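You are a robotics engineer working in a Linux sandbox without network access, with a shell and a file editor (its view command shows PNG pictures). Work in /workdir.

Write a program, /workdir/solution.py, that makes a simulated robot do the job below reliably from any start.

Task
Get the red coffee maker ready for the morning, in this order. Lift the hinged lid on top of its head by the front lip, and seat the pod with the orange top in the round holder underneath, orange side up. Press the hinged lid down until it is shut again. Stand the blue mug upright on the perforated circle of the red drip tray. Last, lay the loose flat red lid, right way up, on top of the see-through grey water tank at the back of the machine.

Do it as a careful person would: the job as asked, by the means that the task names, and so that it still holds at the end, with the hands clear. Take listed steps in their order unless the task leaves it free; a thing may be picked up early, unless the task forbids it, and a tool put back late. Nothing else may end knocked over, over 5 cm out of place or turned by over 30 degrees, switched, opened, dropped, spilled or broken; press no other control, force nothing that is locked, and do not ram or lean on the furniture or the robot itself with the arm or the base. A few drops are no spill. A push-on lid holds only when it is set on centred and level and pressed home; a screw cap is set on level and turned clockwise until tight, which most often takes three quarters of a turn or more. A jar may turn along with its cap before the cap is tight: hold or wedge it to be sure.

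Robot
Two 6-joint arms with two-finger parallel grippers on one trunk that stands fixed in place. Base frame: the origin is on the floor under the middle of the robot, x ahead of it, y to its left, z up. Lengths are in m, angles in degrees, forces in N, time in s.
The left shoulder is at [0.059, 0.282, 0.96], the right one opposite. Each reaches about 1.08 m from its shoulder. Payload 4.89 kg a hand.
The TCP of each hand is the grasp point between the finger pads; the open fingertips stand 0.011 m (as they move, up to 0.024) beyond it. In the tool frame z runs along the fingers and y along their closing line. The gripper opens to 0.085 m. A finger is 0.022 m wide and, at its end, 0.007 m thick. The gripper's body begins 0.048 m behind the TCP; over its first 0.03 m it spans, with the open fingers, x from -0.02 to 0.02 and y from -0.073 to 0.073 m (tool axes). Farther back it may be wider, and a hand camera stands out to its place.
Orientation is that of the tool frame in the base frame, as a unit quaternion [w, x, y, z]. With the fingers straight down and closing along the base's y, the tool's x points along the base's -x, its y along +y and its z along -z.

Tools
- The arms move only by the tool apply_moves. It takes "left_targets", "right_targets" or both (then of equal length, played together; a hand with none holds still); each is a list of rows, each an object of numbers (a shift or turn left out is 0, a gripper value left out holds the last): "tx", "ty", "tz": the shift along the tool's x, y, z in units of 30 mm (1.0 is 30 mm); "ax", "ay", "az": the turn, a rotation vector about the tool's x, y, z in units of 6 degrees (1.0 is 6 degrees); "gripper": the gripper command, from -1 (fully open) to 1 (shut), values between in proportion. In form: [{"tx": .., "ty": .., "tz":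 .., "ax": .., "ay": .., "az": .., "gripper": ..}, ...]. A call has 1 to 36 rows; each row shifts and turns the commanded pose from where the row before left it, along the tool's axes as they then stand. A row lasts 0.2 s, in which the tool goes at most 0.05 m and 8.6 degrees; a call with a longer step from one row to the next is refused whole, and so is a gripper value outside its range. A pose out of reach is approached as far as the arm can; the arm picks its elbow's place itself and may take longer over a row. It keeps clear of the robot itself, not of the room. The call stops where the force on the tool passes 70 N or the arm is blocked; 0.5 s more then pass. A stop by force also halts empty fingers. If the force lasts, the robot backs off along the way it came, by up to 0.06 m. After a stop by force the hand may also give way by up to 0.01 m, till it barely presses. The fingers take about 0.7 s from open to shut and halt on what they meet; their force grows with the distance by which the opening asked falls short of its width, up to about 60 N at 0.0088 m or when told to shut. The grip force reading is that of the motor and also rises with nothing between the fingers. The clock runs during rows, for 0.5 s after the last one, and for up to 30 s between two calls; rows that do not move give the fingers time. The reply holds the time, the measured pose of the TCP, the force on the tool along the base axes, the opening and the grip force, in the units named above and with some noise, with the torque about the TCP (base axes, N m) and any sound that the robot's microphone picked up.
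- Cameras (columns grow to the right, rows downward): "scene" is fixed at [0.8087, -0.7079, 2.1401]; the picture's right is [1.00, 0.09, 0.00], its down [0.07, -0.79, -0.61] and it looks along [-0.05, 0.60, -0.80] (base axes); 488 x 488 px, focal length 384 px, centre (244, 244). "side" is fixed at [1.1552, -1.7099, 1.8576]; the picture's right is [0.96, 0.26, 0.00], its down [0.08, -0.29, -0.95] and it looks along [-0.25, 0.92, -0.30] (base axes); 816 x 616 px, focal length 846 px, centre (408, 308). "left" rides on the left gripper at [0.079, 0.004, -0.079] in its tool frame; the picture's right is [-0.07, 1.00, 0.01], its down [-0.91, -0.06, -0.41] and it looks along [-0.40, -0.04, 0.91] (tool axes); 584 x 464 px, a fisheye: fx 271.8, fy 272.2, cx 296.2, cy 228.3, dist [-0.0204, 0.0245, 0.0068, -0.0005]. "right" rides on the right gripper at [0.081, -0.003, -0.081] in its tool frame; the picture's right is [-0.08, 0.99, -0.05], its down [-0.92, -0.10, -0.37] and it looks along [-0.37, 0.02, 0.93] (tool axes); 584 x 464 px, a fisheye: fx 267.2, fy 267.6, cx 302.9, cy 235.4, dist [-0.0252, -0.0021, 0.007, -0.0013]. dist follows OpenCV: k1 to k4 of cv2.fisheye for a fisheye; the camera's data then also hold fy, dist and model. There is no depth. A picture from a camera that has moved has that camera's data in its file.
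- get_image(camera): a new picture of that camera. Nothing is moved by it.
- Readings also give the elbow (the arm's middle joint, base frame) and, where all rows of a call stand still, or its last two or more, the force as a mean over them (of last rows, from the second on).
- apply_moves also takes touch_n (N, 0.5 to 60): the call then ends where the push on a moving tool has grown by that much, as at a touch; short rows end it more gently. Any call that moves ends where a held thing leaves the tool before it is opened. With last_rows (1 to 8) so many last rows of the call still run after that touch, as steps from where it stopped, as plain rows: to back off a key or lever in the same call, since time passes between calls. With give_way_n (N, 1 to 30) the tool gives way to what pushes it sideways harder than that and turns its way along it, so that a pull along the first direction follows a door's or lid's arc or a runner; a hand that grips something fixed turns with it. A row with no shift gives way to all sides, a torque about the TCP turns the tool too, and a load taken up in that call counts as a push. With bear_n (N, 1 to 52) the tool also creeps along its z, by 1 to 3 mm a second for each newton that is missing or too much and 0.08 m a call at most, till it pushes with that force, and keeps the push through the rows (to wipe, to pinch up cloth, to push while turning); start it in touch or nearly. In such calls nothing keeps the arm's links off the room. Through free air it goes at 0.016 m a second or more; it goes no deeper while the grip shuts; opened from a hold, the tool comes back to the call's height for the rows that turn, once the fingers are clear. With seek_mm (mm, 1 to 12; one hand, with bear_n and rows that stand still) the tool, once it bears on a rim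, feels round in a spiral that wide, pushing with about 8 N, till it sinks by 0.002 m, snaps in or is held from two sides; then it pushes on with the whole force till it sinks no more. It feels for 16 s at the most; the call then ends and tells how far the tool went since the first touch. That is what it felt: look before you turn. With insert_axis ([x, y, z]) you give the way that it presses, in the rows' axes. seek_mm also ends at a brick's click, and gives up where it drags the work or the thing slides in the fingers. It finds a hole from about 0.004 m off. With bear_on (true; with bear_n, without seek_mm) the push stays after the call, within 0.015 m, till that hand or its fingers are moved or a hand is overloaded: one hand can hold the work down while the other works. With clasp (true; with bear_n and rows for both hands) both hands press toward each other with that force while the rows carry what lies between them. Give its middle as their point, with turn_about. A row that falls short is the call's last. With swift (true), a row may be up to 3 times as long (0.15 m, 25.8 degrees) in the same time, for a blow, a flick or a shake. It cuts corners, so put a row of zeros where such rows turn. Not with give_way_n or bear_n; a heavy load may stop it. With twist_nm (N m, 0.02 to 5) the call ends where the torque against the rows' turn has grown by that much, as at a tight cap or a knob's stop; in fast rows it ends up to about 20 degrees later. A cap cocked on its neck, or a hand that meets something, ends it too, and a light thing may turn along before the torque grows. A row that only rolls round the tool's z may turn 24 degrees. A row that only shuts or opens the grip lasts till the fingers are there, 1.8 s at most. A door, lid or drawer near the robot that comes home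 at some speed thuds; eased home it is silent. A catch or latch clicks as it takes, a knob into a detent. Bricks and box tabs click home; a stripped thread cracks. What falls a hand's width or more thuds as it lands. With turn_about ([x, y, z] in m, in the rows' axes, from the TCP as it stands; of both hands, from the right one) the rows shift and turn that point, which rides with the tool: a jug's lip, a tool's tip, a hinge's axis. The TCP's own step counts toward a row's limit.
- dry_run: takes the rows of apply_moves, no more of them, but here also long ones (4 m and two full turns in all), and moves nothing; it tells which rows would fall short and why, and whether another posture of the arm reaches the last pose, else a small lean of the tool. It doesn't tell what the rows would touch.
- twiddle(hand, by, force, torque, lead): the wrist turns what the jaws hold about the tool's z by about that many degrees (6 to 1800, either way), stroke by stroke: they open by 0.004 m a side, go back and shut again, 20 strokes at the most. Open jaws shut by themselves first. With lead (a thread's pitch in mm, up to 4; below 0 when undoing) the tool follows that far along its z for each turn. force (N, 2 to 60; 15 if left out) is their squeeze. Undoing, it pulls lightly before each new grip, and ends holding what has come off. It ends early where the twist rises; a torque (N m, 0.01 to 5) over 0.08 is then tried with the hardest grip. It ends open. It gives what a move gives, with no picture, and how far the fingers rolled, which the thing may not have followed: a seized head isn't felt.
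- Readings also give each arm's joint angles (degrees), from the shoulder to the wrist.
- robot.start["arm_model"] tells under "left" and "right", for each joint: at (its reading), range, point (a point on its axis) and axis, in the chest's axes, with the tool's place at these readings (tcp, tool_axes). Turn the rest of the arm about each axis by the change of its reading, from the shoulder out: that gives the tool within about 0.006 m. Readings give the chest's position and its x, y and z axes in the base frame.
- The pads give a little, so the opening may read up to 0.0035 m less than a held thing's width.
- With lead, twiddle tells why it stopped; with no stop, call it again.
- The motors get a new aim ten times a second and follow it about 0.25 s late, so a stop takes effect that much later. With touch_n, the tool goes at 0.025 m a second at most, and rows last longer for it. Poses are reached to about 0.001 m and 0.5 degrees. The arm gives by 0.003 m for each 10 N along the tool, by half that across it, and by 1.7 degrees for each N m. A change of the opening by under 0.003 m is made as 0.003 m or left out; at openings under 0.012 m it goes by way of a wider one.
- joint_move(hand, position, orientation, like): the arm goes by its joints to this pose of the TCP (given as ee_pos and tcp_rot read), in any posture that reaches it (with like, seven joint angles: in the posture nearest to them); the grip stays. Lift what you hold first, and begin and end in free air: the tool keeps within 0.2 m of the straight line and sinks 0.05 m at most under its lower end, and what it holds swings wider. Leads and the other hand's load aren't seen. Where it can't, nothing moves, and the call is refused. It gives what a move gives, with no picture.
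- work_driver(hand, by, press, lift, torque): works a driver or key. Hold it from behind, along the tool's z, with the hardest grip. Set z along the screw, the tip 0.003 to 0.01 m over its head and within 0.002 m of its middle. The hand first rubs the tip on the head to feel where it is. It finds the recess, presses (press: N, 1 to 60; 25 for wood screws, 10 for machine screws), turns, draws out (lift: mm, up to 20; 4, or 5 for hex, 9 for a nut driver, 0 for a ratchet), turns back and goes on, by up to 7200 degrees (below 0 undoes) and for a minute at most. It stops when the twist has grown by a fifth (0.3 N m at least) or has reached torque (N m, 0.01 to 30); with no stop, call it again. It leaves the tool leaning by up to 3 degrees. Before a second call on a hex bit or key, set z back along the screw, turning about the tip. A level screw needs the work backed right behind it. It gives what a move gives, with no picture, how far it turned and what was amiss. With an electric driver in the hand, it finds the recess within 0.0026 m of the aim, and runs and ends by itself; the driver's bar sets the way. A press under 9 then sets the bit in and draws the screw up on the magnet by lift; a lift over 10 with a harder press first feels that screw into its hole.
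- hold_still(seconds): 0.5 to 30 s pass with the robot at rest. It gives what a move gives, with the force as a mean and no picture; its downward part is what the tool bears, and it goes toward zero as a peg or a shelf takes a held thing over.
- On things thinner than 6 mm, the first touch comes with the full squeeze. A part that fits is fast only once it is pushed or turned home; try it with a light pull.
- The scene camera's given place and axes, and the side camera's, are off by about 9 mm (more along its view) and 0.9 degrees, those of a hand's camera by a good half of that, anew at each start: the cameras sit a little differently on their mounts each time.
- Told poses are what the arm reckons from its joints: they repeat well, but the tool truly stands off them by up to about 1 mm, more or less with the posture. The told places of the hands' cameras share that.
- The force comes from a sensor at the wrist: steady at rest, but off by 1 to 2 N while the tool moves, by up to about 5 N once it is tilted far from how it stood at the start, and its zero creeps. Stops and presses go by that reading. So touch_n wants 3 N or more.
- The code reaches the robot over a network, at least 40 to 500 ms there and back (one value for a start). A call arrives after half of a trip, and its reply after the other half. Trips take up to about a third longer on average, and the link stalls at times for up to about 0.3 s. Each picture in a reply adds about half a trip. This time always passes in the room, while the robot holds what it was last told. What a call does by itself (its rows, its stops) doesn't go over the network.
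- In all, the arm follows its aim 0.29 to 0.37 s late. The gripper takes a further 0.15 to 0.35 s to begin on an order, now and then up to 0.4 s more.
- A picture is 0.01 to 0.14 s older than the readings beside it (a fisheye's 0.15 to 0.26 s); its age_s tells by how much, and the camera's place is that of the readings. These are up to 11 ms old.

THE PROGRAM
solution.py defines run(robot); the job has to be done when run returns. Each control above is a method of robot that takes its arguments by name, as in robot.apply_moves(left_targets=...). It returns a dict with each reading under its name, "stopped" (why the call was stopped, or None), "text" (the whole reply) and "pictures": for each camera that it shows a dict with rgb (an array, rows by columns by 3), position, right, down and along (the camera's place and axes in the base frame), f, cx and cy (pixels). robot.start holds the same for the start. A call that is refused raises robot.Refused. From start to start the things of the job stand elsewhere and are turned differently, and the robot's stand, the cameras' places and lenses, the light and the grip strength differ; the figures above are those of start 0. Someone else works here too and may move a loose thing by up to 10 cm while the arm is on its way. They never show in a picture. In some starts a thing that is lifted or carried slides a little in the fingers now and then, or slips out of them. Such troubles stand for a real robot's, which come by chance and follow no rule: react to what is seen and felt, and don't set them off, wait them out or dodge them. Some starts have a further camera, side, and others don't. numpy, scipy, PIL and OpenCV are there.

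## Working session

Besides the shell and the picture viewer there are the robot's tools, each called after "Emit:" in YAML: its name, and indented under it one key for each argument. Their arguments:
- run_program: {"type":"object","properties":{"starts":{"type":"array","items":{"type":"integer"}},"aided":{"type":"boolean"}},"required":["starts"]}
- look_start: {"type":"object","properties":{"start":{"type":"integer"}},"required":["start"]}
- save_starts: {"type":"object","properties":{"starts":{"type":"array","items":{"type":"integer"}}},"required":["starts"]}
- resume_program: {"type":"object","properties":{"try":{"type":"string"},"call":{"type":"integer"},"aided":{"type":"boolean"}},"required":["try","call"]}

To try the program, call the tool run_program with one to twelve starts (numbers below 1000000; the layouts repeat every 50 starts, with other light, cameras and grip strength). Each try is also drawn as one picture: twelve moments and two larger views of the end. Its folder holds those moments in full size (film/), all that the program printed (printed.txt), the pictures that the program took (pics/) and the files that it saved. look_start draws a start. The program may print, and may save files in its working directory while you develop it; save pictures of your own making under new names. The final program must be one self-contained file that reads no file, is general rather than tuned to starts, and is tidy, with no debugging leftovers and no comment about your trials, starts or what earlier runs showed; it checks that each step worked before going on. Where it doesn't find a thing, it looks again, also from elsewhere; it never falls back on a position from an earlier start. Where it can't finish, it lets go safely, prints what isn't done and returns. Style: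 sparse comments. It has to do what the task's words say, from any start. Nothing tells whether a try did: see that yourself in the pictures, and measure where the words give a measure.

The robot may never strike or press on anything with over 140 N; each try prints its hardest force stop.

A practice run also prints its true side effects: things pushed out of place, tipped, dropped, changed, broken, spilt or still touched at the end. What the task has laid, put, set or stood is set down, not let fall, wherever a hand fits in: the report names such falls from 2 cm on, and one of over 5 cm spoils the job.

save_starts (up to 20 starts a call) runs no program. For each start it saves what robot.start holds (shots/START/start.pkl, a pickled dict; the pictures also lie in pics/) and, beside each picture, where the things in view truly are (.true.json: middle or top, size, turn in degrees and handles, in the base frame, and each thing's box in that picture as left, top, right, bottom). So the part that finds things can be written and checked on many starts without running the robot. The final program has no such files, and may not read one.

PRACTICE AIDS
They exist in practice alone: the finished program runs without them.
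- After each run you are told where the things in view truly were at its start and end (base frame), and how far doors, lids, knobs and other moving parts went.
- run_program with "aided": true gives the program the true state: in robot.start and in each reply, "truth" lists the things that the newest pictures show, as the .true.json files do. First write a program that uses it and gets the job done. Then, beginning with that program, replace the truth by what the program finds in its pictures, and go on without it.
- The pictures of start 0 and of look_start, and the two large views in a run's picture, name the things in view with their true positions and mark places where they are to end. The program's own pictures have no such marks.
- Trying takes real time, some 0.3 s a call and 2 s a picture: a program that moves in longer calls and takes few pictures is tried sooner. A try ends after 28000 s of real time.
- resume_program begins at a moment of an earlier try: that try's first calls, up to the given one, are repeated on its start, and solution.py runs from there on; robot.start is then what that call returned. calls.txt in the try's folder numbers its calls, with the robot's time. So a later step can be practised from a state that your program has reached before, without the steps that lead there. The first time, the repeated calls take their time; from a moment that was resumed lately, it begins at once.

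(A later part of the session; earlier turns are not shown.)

```bash
cd /workdir/dev; cat parts/00_head.py parts/20_arm.py parts/40_things.py
```

```text
"""Readies the pod coffee maker: pod in, lid shut, mug on the tray, lid on the tank."""
from collections import namedtuple
from functools import partial
from itertools import product

import cv2
import numpy as np
from scipy import ndimage
from scipy.optimize import minimize
from scipy.spatial.transform import Rotation

UP = np.array([0.0, 0.0, 1.0])
SIDES = ("left", "right")
FULL_GAP = 0.085
REST = np.array([-10.0, -25.0, 75.0, 50.0, 90.0, 0.0])
HOVER, LIFT, WIDER = 0.06, 0.019, 0.022
Grasp = namedtuple("Grasp", "T width cost")
Plan = namedtuple("Plan", "cost arm grasp goal")


class Trouble(Exception):
    """A step did not work out."""


# ---------------------------------------------------------------- geometry

def unit(v):
    v = np.asarray(v, float)
    return v / np.maximum(np.linalg.norm(v, axis=-1, keepdims=True), 1e-12)


def wrap(degrees):
    return (degrees + 180.0) % 360.0 - 180.0


def turn(axis, degrees):
    return cv2.Rodrigues(unit(axis) * np.radians(degrees))[0]


def rotvec(R):
    return Rotation.from_matrix(R).as_rotvec()


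def heading(v):
    return np.degrees(np.arctan2(v[1], v[0]))


def level(degrees):
    return np.array([np.cos(np.radians(degrees)), np.sin(np.radians(degrees)), 0.0])


def pose(p=(0, 0, 0), R=None):
    T = np.eye(4)
    T[:3, 3] = p
    if R is not None:
        T[:3, :3] = R
    return T


def inverse(T):
    return pose(-T[:3, :3].T @ T[:3, 3], T[:3, :3].T)


def apply(T, points):
    return np.asarray(points, float) @ T[:3, :3].T + T[:3, 3]


def shifted(T, by):
    return pose(T[:3, 3] + by, T[:3, :3])


def spun(T, yaws):
    return [T @ pose(R=turn(UP, yaw)) for yaw in yaws]


def apart(A, B):
    """Distance and angle between two poses."""
    return (np.linalg.norm(A[:3, 3] - B[:3, 3]),
            np.degrees(np.linalg.norm(rotvec(A[:3, :3].T @ B[:3, :3]))))


def between(A, B, t):
    R = A[:3, :3] @ cv2.Rodrigues(rotvec(A[:3, :3].T @ B[:3, :3]) * t)[0]
    return pose(A[:3, 3] + t * (B[:3, 3] - A[:3, 3]), R)


def lean_of(T):
    return np.degrees(np.arccos(np.clip(T[2, 2], -1, 1)))


def tool_axes(azimuth, tilt, roll=0.0):
    """Fingers tilted from straight down toward azimuth; roll 0 has the camera below, 180 on top."""
    down = np.diag([-1.0, 1.0, -1.0])
    return turn(UP, azimuth) @ turn((0, 1, 0), -tilt) @ down @ turn(UP, roll)


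# ---------------------------------------------------------------- moving an arm

class Arm:
    def __init__(self, side, job):
        self.side, self.job = side, job
        self.kin = Kinematics(side, job.robot.start)
        self.eye = inverse(self.tcp) @ told_pose(job.robot.start["pictures"][side])

    def read(self, name):
        return np.array(self.job.reply[f"{self.side}_{name}"], float)

    @property
    def tcp(self):
        return pose(self.read("ee_pos"), Rotation.from_quat(np.roll(self.read("tcp_rot"), -1)).as_matrix())

    @property
    def joints(self):
        return np.delete(self.read("joint angles"), 2)

    @property
    def gap(self):
        return float(self.read("finger_gap"))

    @property
    def force(self):
        return self.read("ft_force")

    @property
    def other(self):
        return self.job.arms[SIDES[self.side == "left"]]

    def clearance(self, q, space, hand=None, alone=False):
        """Least distance to the room, to the arm's own links and to the other arm."""
        centres, radii = self.kin.balls(q, hand_balls(self.gap) if hand is None else hand)

        def gaps(a, ra, b, rb):
            return (np.linalg.norm(a[:, :, None] - b[:, None], axis=-1) - ra[:, None] - rb).min((1, 2))

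        best = (space.distance(centres) - radii).min(1)
        own = gaps(centres[:, WRIST_BALLS:], radii[WRIST_BALLS:], centres[:, :ARM_BALLS], radii[:ARM_BALLS])
        folded = gaps(centres[:, ARM_BALLS:], radii[ARM_BALLS:], centres[:, :5], radii[:5])
        best = np.minimum(best, np.minimum(own, folded) - 0.005)
        if not alone:
            theirs = self.other.kin.balls(self.other.joints, hand_balls(FULL_GAP))
            best = np.minimum(best, gaps(centres, radii, *theirs) - 0.03)
        return best

    def rate(self, poses, space, hand=None):
        """Clearance and joint angles at each pose, the other arm left aside; -1 where out of reach."""
        q = self.kin.solve(poses)
        clear = np.full(len(q), -1.0)
        good = np.flatnonzero(~np.isnan(q[:, 0]))
        for part in np.array_split(good, len(good) // 500 + 1):
            if len(part):
                clear[part] = self.clearance(q[part], space, hand, alone=True)
        return clear, q

    def send(self, rows, **options):
        for i in range(0, len(rows), 36):
            reply = self.job.call("apply_moves", **{f"{self.side}_targets": rows[i:i + 36]}, **options)
            if reply["stopped"]:
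                return reply["stopped"]
            if "out of reach" in reply["text"]:
                return "out of reach"
        return None

    def follow(self, poses, speed=0.2, spin=38.0, gap=None, **options):
        """Goes along the poses with a soft start and end; gives the reason if it was stopped."""
        poses = [self.tcp] + list(poses)
        costs = [max(d / speed, a / spin, 1e-6) / 0.2 for d, a in map(apart, poses, poses[1:])]
        marks = np.concatenate([[0], np.cumsum(costs)])
        if marks[-1] < 0.5:
            steps = np.ones(1)
        else:
            steps = np.concatenate([[0.5], np.ones(int(np.ceil(marks[-1])) - 1), [0.5]])
        rows, last = [], poses[0]
        for mark in np.cumsum(steps) / steps.sum() * marks[-1]:
            i = int(np.clip(np.searchsorted(marks, mark) - 1, 0, len(costs) - 1))
            now = between(poses[i], poses[i + 1], (mark - marks[i]) / costs[i])
            change = inverse(last) @ now
            values = np.concatenate([change[:3, 3] / 0.03, np.degrees(rotvec(change[:3, :3])) / 6])
            rows.append(dict(zip(("tx", "ty", "tz", "ax", "ay", "az"), map(float, values))))
            last = now
        if gap is not None:
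            rows[0]["gripper"] = self.grip_value(gap)
        return self.send(rows + [{}, {}], **options)

    @staticmethod
    def grip_value(gap):
        return float(np.clip(1 - 2 * gap / FULL_GAP, -1, 1))

    def grip(self, gap):
        self.send([{"gripper": self.grip_value(gap)}, {}, {}])

    def travel(self, goal, space, speed=0.22, gap=None):
        """Goes through free space to a pose or to joint angles."""
        q = goal if np.ndim(goal) == 1 else self.kin.solve(goal)[0]
        if np.isnan(q[0]):
            raise Trouble(f"a pose is out of the {self.side} arm's reach")
        path = find_path(lambda line: self.clearance(line, space), self.joints, q, self.kin.low, self.kin.high)
        if path is None:
            raise Trouble(f"the {self.side} arm has no free way")
        poses = list(self.kin.forward(np.vstack([line_between(a, b)[1:] for a, b in zip(path, path[1:])])))
        stopped = self.follow(poses, speed, gap=gap)
        if stopped and (np.array(apart(self.tcp, poses[-1])) > (0.005, 2.0)).any():
            raise Trouble(f"the {self.side} arm was stopped on its way: {stopped}")


# ---------------------------------------------------------------- the machine and the loose things

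class Machine:
    """Its frame: origin on the counter under the hinge, x along the hinge, y to the back.

    Lengths here are proportions, to be multiplied by the scale that the pictures give.
    """

    HINGE = np.array([0.0, 0.0, 0.298])
    BAR = np.array([0.0, -0.124, 0.3503])
    BAR_RADIUS = 0.0061
    LIP = np.array([0.0, -0.124, 0.313])
    RECESS, RECESS_RADIUS = np.array([-0.019, -0.094, 0.3048]), 0.03  # the rounded corner under the lip
    HOLDER = np.array([0.0, -0.076, 0.2572])
    HOLDER_RIM = 0.2966
    TANK_TOP = np.array([0.0215, 0.1024, 0.2713])
    FIXED = [slab(-0.0643, 0.108, -0.0303, 0.063, ((0, 0.012), (0.004, 0.004), (0.012, 0), (0.263, 0),
                                                   (0.2715, 0.004), (0.2753, 0.012)), 0.021, 0.021),
             slab(-0.0513, 0.0513, -0.1266, -0.02, ((0.1854, 0), (0.2728, 0)), 0.031, 0),
             slab(-0.049, 0.049, -0.124, 0.0, ((0.27, 0), (0.2966, 0)), 0.03, 0)]
    BOW = np.array([(0.0476, -0.0202, 0.3218), (0.0436, -0.0942, 0.3432), (0.0271, -0.1238, 0.35),
                    (-0.0271, -0.1238, 0.35), (-0.0436, -0.0942, 0.3432), (-0.0476, -0.0202, 0.3218)])
    LID = [block((-0.049, -0.1, 0.2966), (0.049, 0.0, 0.313)),
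           slab(-0.049, 0.049, -0.124, 0.0, ((0.313, 0), (0.3264, 0)), 0.03, 0),
           *(np.vstack([a + 0.0061 * BALL, b + 0.0061 * BALL]) for a, b in zip(BOW, BOW[1:]))]
    TANK = slab(-0.081, 0.081, -0.0355, 0.0355, ((-0.2713, 0), (0, 0)), 0.017, 0.017)

    def __init__(self, values):
        self.values = np.array(values, float)
        self.counter, self.yaw, self.scale, self.angle = self.values[2:]
        self.T = pose(self.values[:3], turn(UP, self.yaw))
        self.along_counter = self.T @ pose(R=turn(UP, 25.0))

    def at(self, point):
        return apply(self.T, np.array(point) * self.scale)

    def lid_frame(self, angle):
        hinge = self.HINGE * self.scale
        return self.T @ pose(hinge, turn((-1, 0, 0), angle)) @ pose(-hinge)

    def parts(self):
        return placed(self.T, self.FIXED, self.scale) + placed(self.lid_frame(self.angle), self.LID, self.scale)

    def bulk(self):
        """All that is red, in few parts."""
        parts = self.parts()
        return [parts[0], np.vstack(parts[1:3]), np.vstack(parts[3:5]),
                self.at(self.TANK * (1, 1, -0.21) + self.TANK_TOP * (1, 1, 0))]

    def tank(self):
        return [self.at(self.TANK + self.TANK_TOP)]

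    def on_counter(self, points, margin=0.0):
        u, v, _ = (apply(inverse(self.along_counter), points) / self.scale).T
        return np.all((u > margin - 0.34) & (u < 0.4) & (v > -1.35) & (v < 0.6))

    def add_to(self, space, lid, top):
        k = self.scale
        space.add(self.T, (-0.065, -0.034, 0), (0.108, 0.141, 0.276), 0.016, k)
        space.add(self.T, (-0.052, -0.127, 0.185), (0.052, 0.02, 0.297), 0.03, k)
        if lid:
            for back, height in ((0.0, 0.327), (-0.025, 0.34), (-0.06, 0.356)):
                space.add(self.lid_frame(self.angle), (-0.051, -0.129, 0.297), (0.051, back, height), 0.012, k)
        # Its surroundings, with room to spare: paper roll, counter, wall, wall cupboard, tap, crockery.
        space.add(self.T, (-0.08, 0.21, 0), (0.15, 0.44, 0.36), 0.1, k)
        for low, high in (((-0.312, -2, -1.2), (1, 2, top)), ((-2, 0.62, -1), (2, 2, 2)), ((0.12, 0.25, 0.45), (2, 2, 2)),
                          ((0.12, -0.3, 0), (0.5, -0.17, 0.52)), ((-0.01, -1.4, 0), (0.6, -0.625, 0.11))):
            space.add(self.along_counter, low, high, 0.0, k)


class Tray:
    """Its numbers: x, y, yaw, half length, half width, height."""

    SHAPE = slab(-0.082, 0.082, -0.055, 0.055, ((0, 0.0012), (1, 0)), 0.034, 0.006) / (0.082, 0.055, 1)

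    def __init__(self, machine, values=None):
        if values is None:
            values = [*machine.at((0.019, -0.113, 0))[:2], machine.yaw, *np.array([0.082, 0.055, 0.035]) * machine.scale]
        self.values = np.array(values, float)
        self.size = self.values[3:]
        self.T = pose((*self.values[:2], machine.counter), turn(UP, self.values[2]))

    def parts(self):
        return [apply(self.T, self.SHAPE * self.size)]

    def circle(self):
        return apply(self.T, self.size * (-0.254, 0.045, 1.03))

    def add_to(self, space):
        space.add(self.T, self.size * (-1, -1, 0), self.size, 0.006)


class Thing:
    """A loose thing. Its frame has the origin in the middle of its foot and z up when it stands."""

    size = size_spread = np.zeros(0)
    least_share = 0.55
    drop, squeeze, safe_slide = 0.0, FULL_GAP, 0.0045
    offsets = ((0, -0.003), (0, 0.003), (-0.003, 0), (0.003, 0), (0, -0.0055), (0, 0.0055), (0, 0.0001))

    def __init__(self, scale):
        self.k = scale
        self.T = self.missed_at = None
        self.held = self.first_hold = None  # poses in the tool frame

    def has_slid(self):
        return np.linalg.norm((self.held @ inverse(self.first_hold))[:3, 3]) > self.safe_slide

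    def fallen(self):
        return lean_of(self.T) > 60

    def sits_at(self, goal):
        x, y, z = apply(inverse(goal) @ self.T, UP * self.seen_at) - UP * self.seen_at
        return (np.array([np.hypot(x, y), abs(z), lean_of(self.T)]) < self.tolerance).all()

    def shows_well(self, view):
        """A flat top seen edge-on tells little."""
        return unit(view.told[:3, 3] - apply(self.T, UP * self.seen_at)) @ self.T[:3, 2] > 0.42

    def outlines(self):
        """(colour, function from the size to convex parts)."""
        return [(self.colour, self.parts)]

    def terms(self, views, state, cover=()):
        """Terms for a Fit whose numbers give the pose and size through state."""
        def shape_for(parts):
            def shape(values):
                T, size = state(values)
                return placed(T, parts(size))
            return shape

        shapes = [(colour, shape_for(parts)) for colour, parts in self.outlines()]
        return [(view, colour, shape, hidden) for view in views for hidden in [view.hidden(cover)]
                for colour, shape in shapes]


def grasp_at(R, contact, behind_tip, width, cost):
    """A grasp that has the contact point that far behind the fingertips."""
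    return Grasp(pose(contact + R[:, 2] * (behind_tip - tip_reach(width)), R), width, cost)


class Pod(Thing):
    name, colour = "pod", "orange"
    yaws = symmetry = range(0, 360, 15)
    stopover_yaws = (0,)
    rise, drop, squeeze = 0.055, 0.012, 0.004
    sights, tolerance = ((15, 32),), (0.01, 0.004, 10.0)
    play = (0.0012, 0.0008, 0.004, 2.0, 4.0, 2.0)

    def __init__(self, scale):
        super().__init__(scale)
        self.width, self.height = 0.049 * scale, 0.046 * scale
        self.seen_at, self.extent = self.height, (self.width, self.width)
        self.body = lathe((0, 0.0182), (0.046, 0.0235)) * scale
        on_side = pose(UP * 0.0212 * scale, turn((0, 1, 0), 82)) @ pose(-UP * self.height / 2)
        self.lying = [pose(R=turn(UP, yaw)) @ on_side for yaw in range(0, 360, 20)]
        self.rests = self.lying + [np.eye(4), pose(UP * self.height, turn((0, 1, 0), 180))]

    def parts(self, size):
        return [lathe((self.height, 0.516 * self.width))]

    def balls(self):
        return np.array([(0, 0, 0.018, 0.022), (0, 0, 0.033, 0.026)]) * self.k

    def add_to(self, space):
        space.add(self.T, (-0.025, -0.025, 0), (0.025, 0.025, 0.046), 0.025, self.k)

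    def grasps(self):
        """On the rim; if it has fallen over, also round the body or from end to end."""
        out = [grasp_at(tool_axes(azimuth, tilt, roll), UP * self.height, 0.016, self.width, 0.03 * tilt + (roll == 0))
               for azimuth, tilt, roll in product(self.yaws, (15, 25, 35, 45, 55), (0, 180))]
        if self.fallen():
            out += [grasp_at(tool_axes(*way), UP * 0.55 * self.height, 0.008, 0.87 * self.width, 1.5)
                    for way in product(self.yaws, range(70, 143, 12), (0, 180))]
            out += [grasp_at(tool_axes(azimuth, 90, roll), UP * 0.5 * self.height, 0.008, self.height, 2.5)
                    for azimuth, roll in product(range(-60, 61, 15), (-90, 90))]
        return out


class Mug(Thing):
    """Its handle points along x; its size is radius and height."""

    name, colour = "mug", "blue"
    least_share = 0.28
    yaws, symmetry, stopover_yaws = range(-195, 16, 10), (0,), range(0, 360, 45)
    rise, offsets, safe_slide = 0.014, (), 0.008
    sights, tolerance = ((20, 15),), (0.012, 0.007, 6.0)
    play = (0.0015, 0.001, 0.003, 3.0, 6.0, 3.0)
    WALL = 0.011

    def __init__(self, scale):
        super().__init__(scale)
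        self.size, self.size_spread = np.array([0.0407, 0.0995]) * scale, np.array([0.002, 0.005])
        self.seen_at, self.extent = 0.055 * scale, (0.12 * scale, 0.09 * scale)

    @property
    def height(self):
        return self.size[1]

    def parts(self, size):
        r, h = size
        return [lathe((0, r - 0.0046), (0.002, r - 0.002), (0.006, r - 0.0006), (h - 0.002, r), (h, r - 0.002))]

    def shows_well(self, view):
        return True

    def outlines(self):
        return [("blue", self.parts), ("not blue", lambda size: [lathe((size[1] - 0.001, size[0] - 0.0007))])]

    def handle(self, angles=(-100, -67, -33, 0, 33, 67, 100)):
        (r, h), a = self.size, np.radians(angles)
        return np.stack([r + self.k * (0.006 + 0.029 * np.cos(a)), 0 * a, h * (0.55 + 0.3 * np.sin(a))], -1)

    def balls(self):
        r, h = self.size
        wall = [(*(level(a) * (r - 0.017) + UP * z), 0.02) for a in range(0, 360, 60) for z in (0.017, h - 0.017)]
        return np.array(wall + [(*point, 0.009) for point in self.handle()[1:-1]])

    def add_to(self, space):
        r, h = self.size
        space.add(self.T, (-r, -r, 0), (r, r, h), r)
        space.add(self.T, (0, -0.01, 0), (r + 0.04, 0.01, h))

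    def grasps(self):
        """On the handle, or on the rim with one finger inside and the tool leaning along the wall."""
        r, h = self.size
        out = [grasp_at(tool_axes(180, tilt, 180), self.handle(100 - tilt), 0.015, 0.0125, 0.5 + abs(tilt - 55) / 20)
               for tilt in (45, 55, 65, 75)]
        for place in range(45, 316, 15):
            for way in (-90, 90):
                for tilt in (20, 35, 42, 49, 56):
                    slope = np.tan(np.radians(tilt))
                    depth = min(0.012, 0.0105 / slope)
                    contact = level(place) * (r - self.WALL / 2) + level(place + way) * 0.004 * slope + UP * (h - depth)
                    out.append(grasp_at(tool_axes(place + way, tilt), contact, 0.01, self.WALL, 0.05 * tilt))
        return out


class TankLid(Thing):
    name, colour = "tank lid", "red"
    play = (0.0012, 0.0008, 0.004, 2.0, 8.0, 2.0)
    yaws = symmetry = (0, 180)
    stopover_yaws = range(0, 180, 15)
    rise, safe_slide = 0.02, 0.003
    sights, tolerance = ((-30, 12), (-10, 35)), (0.009, 0.003, 2.0)
    SKIRT, PLATE = 0.0065, 0.0105

    def __init__(self, scale):
        super().__init__(scale)
        self.height = 0.022 * scale
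        self.seen_at, self.extent = 0.009 * scale, (0.166 * scale, 0.073 * scale)
        self.body = slab(-0.0828, 0.0828, -0.0363, 0.0363, ((self.SKIRT, 0), (self.PLATE, 0.0005)), 0.019, 0.019) * scale

    def parts(self, size):
        return [self.body]

    def balls(self):
        return np.array([(x, y, 0.008, 0.012) for x in np.linspace(-0.072, 0.072, 6) for y in (-0.026, 0.026)]) * self.k

    def add_to(self, space):
        space.add(self.T, (-0.083, -0.037, 0), (0.083, 0.037, 0.02), 0.019, self.k)

    def grasps(self):
        """On the tab, the fingers' lowest corner on the middle of the plate."""
        out = []
        for azimuth, width, cost in ((0, 0.008, 0), (180, 0.008, 0), (90, 0.04, 1.5), (270, 0.04, 1.5)):
            for tilt in (0, 12, 24, 33, 37, 40, 43, 50, 57, 64):
                s, c = np.sin(np.radians(tilt)), np.cos(np.radians(tilt))
                tip = UP * (self.PLATE * self.k + 0.011 * s) + level(azimuth) * 0.011 * c * min(1.0, tilt / 40)
                out += [grasp_at(tool_axes(azimuth, tilt, roll), tip, 0.0, width * self.k, cost + tilt * (0.03 if roll else 0.1))
                        for roll in (0, 180) if roll or tilt < 30]
        return out
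```

```bash
cd /workdir/dev; cat x_dbg.py run_part.py build.sh final.sh brief.py lg.sh ed.py t_plan.py t_path.py; ls /workdir /workdir/dev | head -150
```

```text
import pickle, time, traceback
np.set_printoptions(precision=4,suppress=True,linewidth=200)
NAMES={'pod':'mild coffee pod','mug':'mug','tank lid':'water tank lid'}
class DJob(Job):
    def __init__(self,robot):
        self.truth={}; self.shots=[]; self.ncall=0; self.logf=open('log.txt','w'); self.take(robot.start); self.events=[]
        super().__init__(robot)
    def take(self,r):
        t=r.get('truth') or []
        if isinstance(t,dict): t=t.get('things',[])
        seen=set()
        for x in t:
            if x['name'] in seen: continue
            if x['name']=='mug' and 'mug' in self.truth and np.abs(np.sort(x['size'])-np.sort(self.mugsize)).max()>0.0015 and x['tilt']==0 and np.linalg.norm(np.array(x['centre'])-self.truth['mug']['centre'])>0.1: continue
            if x['name']=='mug' and 'mug' not in self.truth: self.mugsize=x['size']
            seen.add(x['name']); self.truth[x['name']]=x
    def call(self,control,**kw):
        self.ncall+=1
        r=super().call(control,**kw); self.take(r)
        for l in r['text'].split('\n'):
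            if any(w in l for w in ('sound','click','thud','heard')): self.note('SOUND',l)
        if 'out of reach' in r['text']: self.note('REACH',[l for l in r['text'].split('\n') if 'out of reach' in l][0])
        if r.get('stopped') and 'as much as was asked' not in r['stopped']: self.note('STOP',r['stopped'])
        return r
    def picture(self,name):
        v=super().picture(name); v.index=len(self.shots)
        self.shots.append(dict(name=name,picture=self.reply['pictures'][name],tcp=v.tcp,gap=v.gap,arms=v.arms,truth=dict(self.truth),call=self.ncall,
            machine=None if self.machine is None else self.machine.values,tray=None if self.tray is None else self.tray.values,things=[(t.T,t.size) for t in self.things]))
        return v
    def err(self,th,T):
        t=self.truth.get(NAMES[th.name])
        if t is None or T is None: return f'{th.name} at {np.round(T[:3,3],3)} lean {lean_of(T):.0f} {th.size}' if T is not None else ''
        c=apply(T,(0.02*th.k if th.name=='mug' else 0,0,th.height/2)); dy=wrap(heading(T[:,0])-t['yaw'])
        return f"{th.name} err {np.round((c-t['centre'])*1000,1)} yaw {0 if th.name=='pod' else wrap(2*dy)/2 if th.name!='mug' else dy:.1f} lean {lean_of(T):.1f}/{t['tilt']}"+(f" size {np.round((th.size*(2,1)-t['size'][1:])*1000,1)}" if th.name=='mug' else '')
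    def note(self,what,*a):
        out=[]
        for x in a:
            if isinstance(x,Fit): out.append(f'fit {x.share:.2f}/{x.count}')
            elif isinstance(x,Arm):
                th=a[-1][0]; t=self.truth.get(NAMES[th.name])
                if t:
                    c=apply(inverse(x.tcp),t['centre'])
                    if self.lastnote=='gripped': self.c0=c
                    out.append(f'SLID {np.linalg.norm(c-self.c0)*1000:.1f}' if np.linalg.norm(c-self.c0)>0.0025 else '')
            elif isinstance(x,Thing): out.append(self.err(x,x.T))
            elif isinstance(x,tuple) and len(x) and isinstance(x[0],Thing): out.append(self.err(*x))
            elif isinstance(x,str): out.append('TOUCH' if 'as much as was asked' in x else x[:160])
            elif x is None or isinstance(x,(bool,np.bool_)): out.append(str(x))
            else: out.append(' '.join(str(np.round(np.array(x,float),4 if np.abs(x).min()<0.1 and np.size(x)<3 else 1)).split()))
        if what in ('survey','recheck','recheck failed'):
            m=self.machine; L=self.truth.get('coffee maker lid')
            out.append(f'angle {m.angle:.1f}')
            if L: out.append(f"/{L['now']} err {np.round((m.at(m.HINGE)-L['pivot'])*1000,1)} yaw {wrap(m.yaw-heading(-np.array(L['axis']))):.1f}")
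            elif what!='survey': out.append(f'moved {np.round((m.values-self.m0)[[0,1,3]]*(1000,1000,1),1)}')
            if what=='survey':
                self.m0=m.values
                if L: out.append(f"z0 {(m.counter-self.truth['mug']['foot_top_z'][0])*1000:.1f} circle {np.round((self.tray.circle()-self.truth['drip tray']['top'])*1000,1)}")
                else: out.append(str(m.values))
        self.lastnote=what
        print(f"[{self.ncall} p{len(self.shots)-1} {self.reply['t']:.0f}s]",what,*out,file=self.logf,flush=True)

def run(robot):
    job=DJob(robot)
    try:
        job.work()
    except Exception:
        print(traceback.format_exc()[-90:]); print(traceback.format_exc()[-700:],file=job.logf,flush=True)
    T=job.truth
    if T:
        try:
            mug=T['mug']; c=np.array(mug['centre'])-level(mug['yaw'])*(job.mugsize[0]-job.mugsize[1])/2
            d=lambda a,b: round(float(np.hypot(*(np.array(a)-b)[:2])*1000),1)
            job.note('FINAL',f"lid {T['coffee maker lid']['now']} mug {d(c,T['drip tray']['top'])}/{mug['tilt']} tank {d(T['water tank lid']['centre'],T['coffee maker water tank']['centre'])}/{T['water tank lid']['tilt']} yaw {wrap(job.machine.yaw-job.m0[3]):.1f}")
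        except Exception as e: job.note('FINAL',repr(e))
    pickle.dump(dict(shots=job.shots,mounts=job.mounts),open('shots.pkl','wb'))


def run(robot):
    Job(robot).work()
#!/bin/bash
# usage: build.sh file...   (concatenates into solution.py)
cd /workdir/dev; cat "$@" > /workdir/solution.py; python3 -m py_compile /workdir/solution.py
#!/bin/bash
cd /workdir/dev; cat parts/*.py run_part.py | grep -v '^ *self\.note(' > /workdir/solution.py; python3 -m py_compile /workdir/solution.py; python3 -m pyflakes /workdir/solution.py 2>/dev/null; wc /workdir/solution.py
import sys,glob,re
for d in sorted(glob.glob(f'/workdir/runs/{sys.argv[1]}_start*'),key=lambda d:int(d.split('start')[1])):
    out=[]; last=0
    try: L=open(d+'/log.txt').read().split('\n')
    except FileNotFoundError: continue
    for l in L:
        l=re.sub(r' +',' ',l).replace('[ ','[').replace(' ]',']'); h=re.match(r'\[(\d+) p(-?\d+) \d+s\] (.*)',l)
        if not h:
            if 'Error' in l or 'Trouble:' in l: out.append(l[:100])
            continue
        c,p,t=h.groups(); w=t.split()[0]
        if w=='gripped': last=0
        if w=='plan': out.append('|'+re.sub(r' 0\.0\d+$','',t[5:]).replace(' False','').replace('True','via').replace('left','L').replace('right','R').replace('tank lid','lid'))
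        elif w in('TROUBLE','PUT','STOP','REACH','carry','LYING','FINAL','NOTICED') or 'thud' in t: out.append(f'[{c} p{p}] '+re.sub(r'pod err |yaw 0.0 lean |stopped in row .*hand\): |; the comm.*','',t)[:70])
        elif w=='hold' and 'SLID' in t:
            v=float(t.split('SLID ')[1].split()[0])
            if v>last+2.5: out.append(f'slid{v:.0f}'); last=v
        elif w=='pressed': out.append('P'+t.split(']')[0].split()[-1])
        elif w=='inspect': out.append('I'+re.sub(r'inspect fit (\S+)/\d+ (\[.*?\]).*lean (\S+).*',r'\1\2 \3',t))
        elif w=='survey': out.append('S'+re.sub(r'survey fit (\S+)/\d+ .*?(\[.*?\]).*',r'\1\2',t) if 'err' in t else 'S'+t[11:15])
    print(d.split('start')[1]+':',' '.join(out))
#!/bin/bash
# lg.sh run [pattern]
grep -v -E "\] (course|in|gripped|down|pick|hover) " /workdir/runs/$1/log.txt | grep -E "${2:-.}" | sed -E 's/ +/ /g; s/\[ /[/g; s/ size .*//; s/ [0-9]+s\]/]/' | cut -c1-170
def sub(p,a,b):
    p='/workdir/dev/'+p; s=open(p).read()
    assert s.count(a)==1,(p,s.count(a),a[:60])
    open(p,'w').write(s.replace(a,b))
from lib import *
import time,sys
from multiprocessing import Pool
cv2.setNumThreads(1)
class R_: pass
class Done(Exception): pass
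def make(s):
    r=R_(); r.start=pickle.load(open(f'/workdir/shots/{s}/start.pkl','rb')); t=truth(s); R,o,k=frame(t)
    import json
    t['mug']=[x for f in sorted(glob.glob(f'/workdir/shots/{s}/pics/*scene.true.json')) for x in json.load(open(f))['things'] if x['name']=='mug'][0]
    job=Job(r); job.notes=[]; job.note=lambda *a: job.notes.append(a)
    m=job.machine=Machine([*o,heading(R[:,0]),k,0]); job.main=job.nearest_arms(m.at((0.02,-0.02,0.17)))[0]
    tr=Tray(m); tr=Tray(m,[*tr.values[:2],t['drip tray']['yaw'],*tr.size]); v=tr.values.copy(); v[:2]+=(t['drip tray']['top']-tr.circle())[:2]; job.tray=Tray(m,v)
    job.things=job.pod,job.mug,job.tank_lid=[kind(k) for kind in (Pod,Mug,TankLid)]
    for th,n in zip(job.things,('mild coffee pod','mug','water tank lid')):
        x=t[n]; th.T=pose((*x['centre'][:2],o[2]),turn(UP,x['yaw']))
        if n=='mug': th.size=np.array([x['size'][1]/2,x['size'][2]]); th.T=th.T@pose((-(x['size'][0]-x['size'][1])/2,0,0))
    for side in SIDES: job.reply[side+'_joint angles']=np.insert(REST,2,0)
    return job
def one(s):
    job=make(s); out=[f'{s}:']; m=job.machine
    def stop(*a): raise Done
    job.reach_in=stop
    for a,f in ((0,lambda:job.lift_lip(0)),(41,job.raise_lid),(75.5,job.shut_lid)):
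        if 'l' not in what: break
        job.machine=Machine([*m.values[:5],a])
        try: f()
        except Done: out.append(f'{job.notes[-1][1]:.1f}')
        except Trouble: out.append('NONE')
    for c,th,a,goal,rise in (('p',job.pod,75.5,job.pod_goal,0.055),('m',job.mug,0,job.mug_goal,0.014),('t',job.tank_lid,0,job.tank_goal,0.02)):
        if c in what:
            job.machine=Machine([*m.values[:5],a]); t0=time.time()
            goals=[goal(None)@pose(R=turn(UP,y)) for y in th.yaws]
            p=job.plan_transfer(th,th.T,goals); via=''
            if p is None or p.cost>LIM[c]:
                so=job.plan_stopover(th,goals,p.cost-2 if p else 99); via=f'({p.cost:.1f})' if p else ''
                if so: p=job.plan_transfer(th,so.goal,goals); via+='via '
            if p:
                T=shifted(p.goal,UP*rise)@p.grasp.T; cl,q=p.arm.rate([T],job.space(without=th),hand_balls(p.grasp.width,False))
                out.append(f"| {via}{p.arm.side[0]} {p.cost:.1f} t{180-lean_of(p.grasp.T):.0f} w{p.grasp.width*1000:.0f} c{cl[0]*1000:.0f}"+(f" {time.time()-t0:.0f}s" if time.time()-t0>4 else ''))
            else: out.append('| NONE')
        th.T=None
    return ' '.join(out)
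LIM=dict(p=5.5,m=5.5,t=5.5)
if __name__=='__main__':
    what=sys.argv[1]
    with Pool(2) as p: print('\n'.join(p.map(one,list(map(int,sys.argv[2:])) or range(50))))
from jobof import *
import re
np.set_printoptions(precision=0,suppress=True,linewidth=200)
N={'pod':'mild coffee pod','tank lid':'water tank lid'}
for run in sys.argv[1:]:
    job,D=job_of(run,12); m=job.machine; out=''
    for l in open(f'/workdir/runs/{run}/log.txt'):
        h=re.search(r'\] plan (pod|mug|tank lid)',l)
        if h: name=h[1]; out+='\n'+name if name in N else ''
        h=re.search(r' p(\d+) (\d+)s\] hold',l)
        if h and name in N: out+=f" {h[2]}s"+str(np.round(apply(inverse(m.along_counter),D['shots'][int(h[1])]['truth'][N[name]]['centre'])*100).astype(int).tolist()).replace(' ','')
    print(run,round(m.scale,2),out)
/workdir:
__pycache__
dev
pics
runs
shots
solution.py
start0

/workdir/dev:
b1.py
b2.py
b3.py
b4.py
b_pr.py
b_tw.py
brief.py
build.sh
crop.py
ed.py
final.sh
fit2.py
fit3.py
fitmodel.py
jobof.py
lg.sh
lib.py
m1.png
m2.png
mkexp.py
mounts.pkl
parts
parts_bak1
parts_bak2
plan2.txt
plan3.txt
pv.py
run_part.py
s2.py
s3.py
s4.py
s5.py
seq.pkl
show.py
solution_036.py
summ.py
t1.py
t10.py
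t11.py
t12.py
t2.py
t3.py
t4.py
t5.py
t6.py
t7.py
t8.py
t9.py
t_dbg1.py
t_fall.py
t_hold.py
t_mask.py
t_mug.py
t_path.py
t_plan.py
t_podw.py
t_rot.py
t_scene.py
t_seq.py
t_tray.py
v1.py
v2.py
v3.py
v4.py
v5.py
v6.py
v7.py
vis.py
x1.py
x2.py
x_base.py
x_dbg.py
x_drop.py
x_probe.py
```

```bash
cd /workdir/dev; ls ../runs | tail -20; head -30 ../runs/038_start103/log.txt | cut -c1-170; grep -h -E "twisted|swept" ../runs/03[578]_start*/log.txt | cut -c1-100 | paste - - | sed -E 's/ +/ /g' | head -40
```

```text
036_start97
036_start98
036_start99
037_start92
037_start97
038_start100
038_start101
038_start102
038_start103
038_start104
038_start105
038_start106
038_start107
038_start108
038_start109
038_start110
038_start92
039_start103
040_start103
041_start103
[14 p7 31s] survey fit 0.60/678 angle 0.0 /-0.0 err [-0.4 -0.6 -1. ] yaw 0.4 z0 0.2 circle [-0.8 -0.2 -0.6]
[14 p7 31s] course 0.5
[17 p7 46s] in [-4.2 -3.9 2.4] [0.0006 0.2508]
[18 p7 51s] twisted [-6.9 -5.9 -7.2]
[19 p7 52s] swept [-6.7 -5.3 -7.6] [ 0.0658 38.7971]
[23 p9 57s] recheck failed fit 0.11/35 angle 0.0 /0.1 err [120.6  29.4  -2. ] yaw 14.6
[23 p9 57s] course 0.5
[26 p9 63s] in [-3.2 -5.1 -2.7] [0.0509 0.6683]
[30 p11 67s] recheck fit 0.73/235 angle 0.3 /-0.0 err [ 1.5 -0.3 -1. ] yaw -1.1
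[30 p11 67s] course 0.5
[33 p11 76s] in [-4.4 -3.7 1.7] [0.0006 0.3001]
[34 p11 81s] twisted [-3.6 -3.9 4.7]
[35 p11 86s] swept [-3.8 -3.6 -1.1] [0.0013 0.3442]
[39 p13 90s] recheck fit 0.67/243 angle 42.8 /42.5 err [ 1.3 -0.2 -1. ] yaw -0.9
[39 p13 90s] course 0.8
[42 p13 100s] in [-4. -3.9 1.9] [0.0007 0.203 ]
[47 p15 110s] recheck fit 0.65/255 angle 76.9 /76.9 err [ 1.   0.4 -1. ] yaw -0.7
[51 p17 120s] located fit 1.00/39 pod err [-0.1 -0.2  0.5] yaw 0.0 lean 0.0/0
[51 p17 120s] plan pod 2.4 left False 25.0 0.0454
[54 p18 130s] hover fit 0.93/64 [0.0008 0.1451]
[54 p18 130s] pick pod err [-0.6  0.4  0.5] yaw 0.0 lean 0.0/0
[55 p18 134s] down [-1.1 -0.8 0.1] [0.0006 0.4346]
[57 p19 136s] gripped 0.0445 17.9 [-1.2 -0.8 0.2]
[58 p20 136s] hold fit 0.69/44 [ 0.2 0.2 -0.7 0. 0.1 -0.1] 0.0445  pod err [-0.5  0.5 -0. ] yaw 0.0 lean 0.1/0
[60 p21 138s] hold fit 0.75/47 [ 0. -0.2 -0.3 0.7 0.2 0. ] 0.0445  pod err [-0.1  0.6 -0.8] yaw 0.0 lean 0.8/0
[62 p22 141s] hold fit 0.00/0 [0. 0. 0. 0. 0. 0.] 0.0445 SLID 10.8 pod err [ 9.7  3.2 -2.7] yaw 0.0 lean 0.3/29
[64 p23 143s] hold fit 0.00/0 [0. 0. 0. 0. 0. 0.] 0.0445 SLID 11.3 pod err [10.4  2.6 -2.4] yaw 0.0 lean 0.8/29
[66 p24 146s] hold fit 0.05/3 [ 0.1 -0. 4.1 -0.3 -1. 0. ] 0.0445 SLID 11.2 pod err [10.5  2.9  0.8] yaw 0.0 lean 1.7/29
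[68 p25 148s] hold fit 0.03/2 [ 0.1 0. 3.1 0.2 -0.6 -0. ] 0.0445 SLID 11.1 pod err [10.3  3.1  0.4] yaw 0.0 lean 1.1/29
[70 p26 154s] hold fit 0.00/0 [0. 0. 0. 0. 0. 0.] 0.0445 SLID 11.4 pod err [10.2  2.8 -3.5] yaw 0.0 lean 0.8/29
[18 p7 54s] twisted [ 1.3 6.1 -0.9]	[19 p7 59s] swept [ 1.7 3.6 -0.2] [0.0003 0.3383]
[18 p7 56s] twisted [ 3.9 -3.7 -4.9]	[19 p7 61s] swept [ 3.8 -1.5 -3.1] [0.0014 0.3091]
[18 p7 53s] twisted [ 1. -1.9 -1.4]	[19 p7 58s] swept [ 0.7 -2.4 -3. ] [0.0008 0.6392]
[18 p7 54s] twisted [1. 6.2 0.7]	[19 p7 59s] swept [-0.5 5. -0.9] [0.0006 0.2328]
[18 p7 48s] twisted [ 0.3 -1.3 -1.4]	[19 p7 53s] swept [-0.3 -1.2 -2.7] [0.0009 0.3629]
[18 p7 51s] twisted [ 0.6 0.1 -1.7]	[19 p7 56s] swept [-0.3 1.1 1.2] [0.0007 0.3132]
[18 p7 53s] twisted [-3.8 1.3 -2.7]	[19 p7 58s] swept [-2.8 1.5 -2.5] [0.0005 0.249 ]
[18 p7 50s] twisted [-1.7 -1.7 -3.2]	[19 p7 55s] swept [-1.1 -1.9 -3.1] [0.0006 0.4408]
[18 p7 55s] twisted [ 5.7 -7.2 -4.4]	[19 p7 60s] swept [ 2. -4. -2.6] [0.0008 0.4448]
[18 p7 50s] twisted [-0.2 -0.6 0. ]	[19 p7 55s] swept [-0.6 -1.5 -0.8] [0.0016 0.3614]
[18 p7 55s] twisted [ 1.4 1. -7. ]	[19 p7 61s] swept [ 0.3 1.7 -4.2] [0.001 0.1649]
[18 p7 51s] twisted [-1.1 -2.8 2.8]	[19 p7 56s] swept [-1. -2.7 2. ] [0.0009 0.1347]
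[18 p7 50s] twisted [-1.2 2.6 -0.1]	[19 p7 55s] swept [-0.5 0.5 -0.6] [0.0004 0.424 ]
[18 p7 57s] twisted [ 4.2 2.9 -1.9]	[19 p7 62s] swept [ 2.6 2.8 -2.4] [0.0006 0.4945]
[18 p7 58s] twisted [-0.1 2.1 -3.3]	[19 p7 63s] swept [ 0.9 1.6 -2.1] [0.0011 0.4463]
[18 p7 51s] twisted [-6.9 -5.9 -7.2]	[19 p7 52s] swept [-6.7 -5.3 -7.6] [ 0.0658 38.7971]
[34 p11 81s] twisted [-3.6 -3.9 4.7]	[35 p11 86s] swept [-3.8 -3.6 -1.1] [0.0013 0.3442]
[18 p7 58s] twisted [ 3.7 -1.2 -0.9]	[19 p7 64s] swept [ 2.9 -0.9 1.5] [0. 0.5409]
[18 p7 52s] twisted [ 2.4 -7.1 -3.2]	[19 p7 57s] swept [ 0.8 -3.8 -2.1] [0.001 0.5694]
[18 p7 48s] twisted [-0.5 -0.8 0.6]	[19 p7 53s] swept [-0.6 -1.4 1. ] [0.0001 0.2724]
[18 p7 55s] twisted [-0.7 -6.8 -3. ]	[19 p7 60s] swept [-1.4 -4.1 -1.6] [0.0007 0.2633]
[18 p7 48s] twisted [-1.7 0.9 6.9]	[19 p7 53s] swept [ 0. -1.1 4.8] [0.0008 0.4156]
[18 p7 50s] twisted [ 0.6 -4.5 -0.3]	[19 p7 56s] swept [ 0.7 -4.2 -1.4] [0.0009 0.2707]
[18 p7 50s] twisted [ 0.7 2.3 -5.3]	[19 p7 55s] swept [ 1.2 0.2 -3. ] [0.0007 0.3347]
[18 p7 57s] twisted [ 1.4 0.7 -5.4]	[19 p7 62s] swept [ 0.3 1.2 -3.8] [0.0006 0.2434]
```

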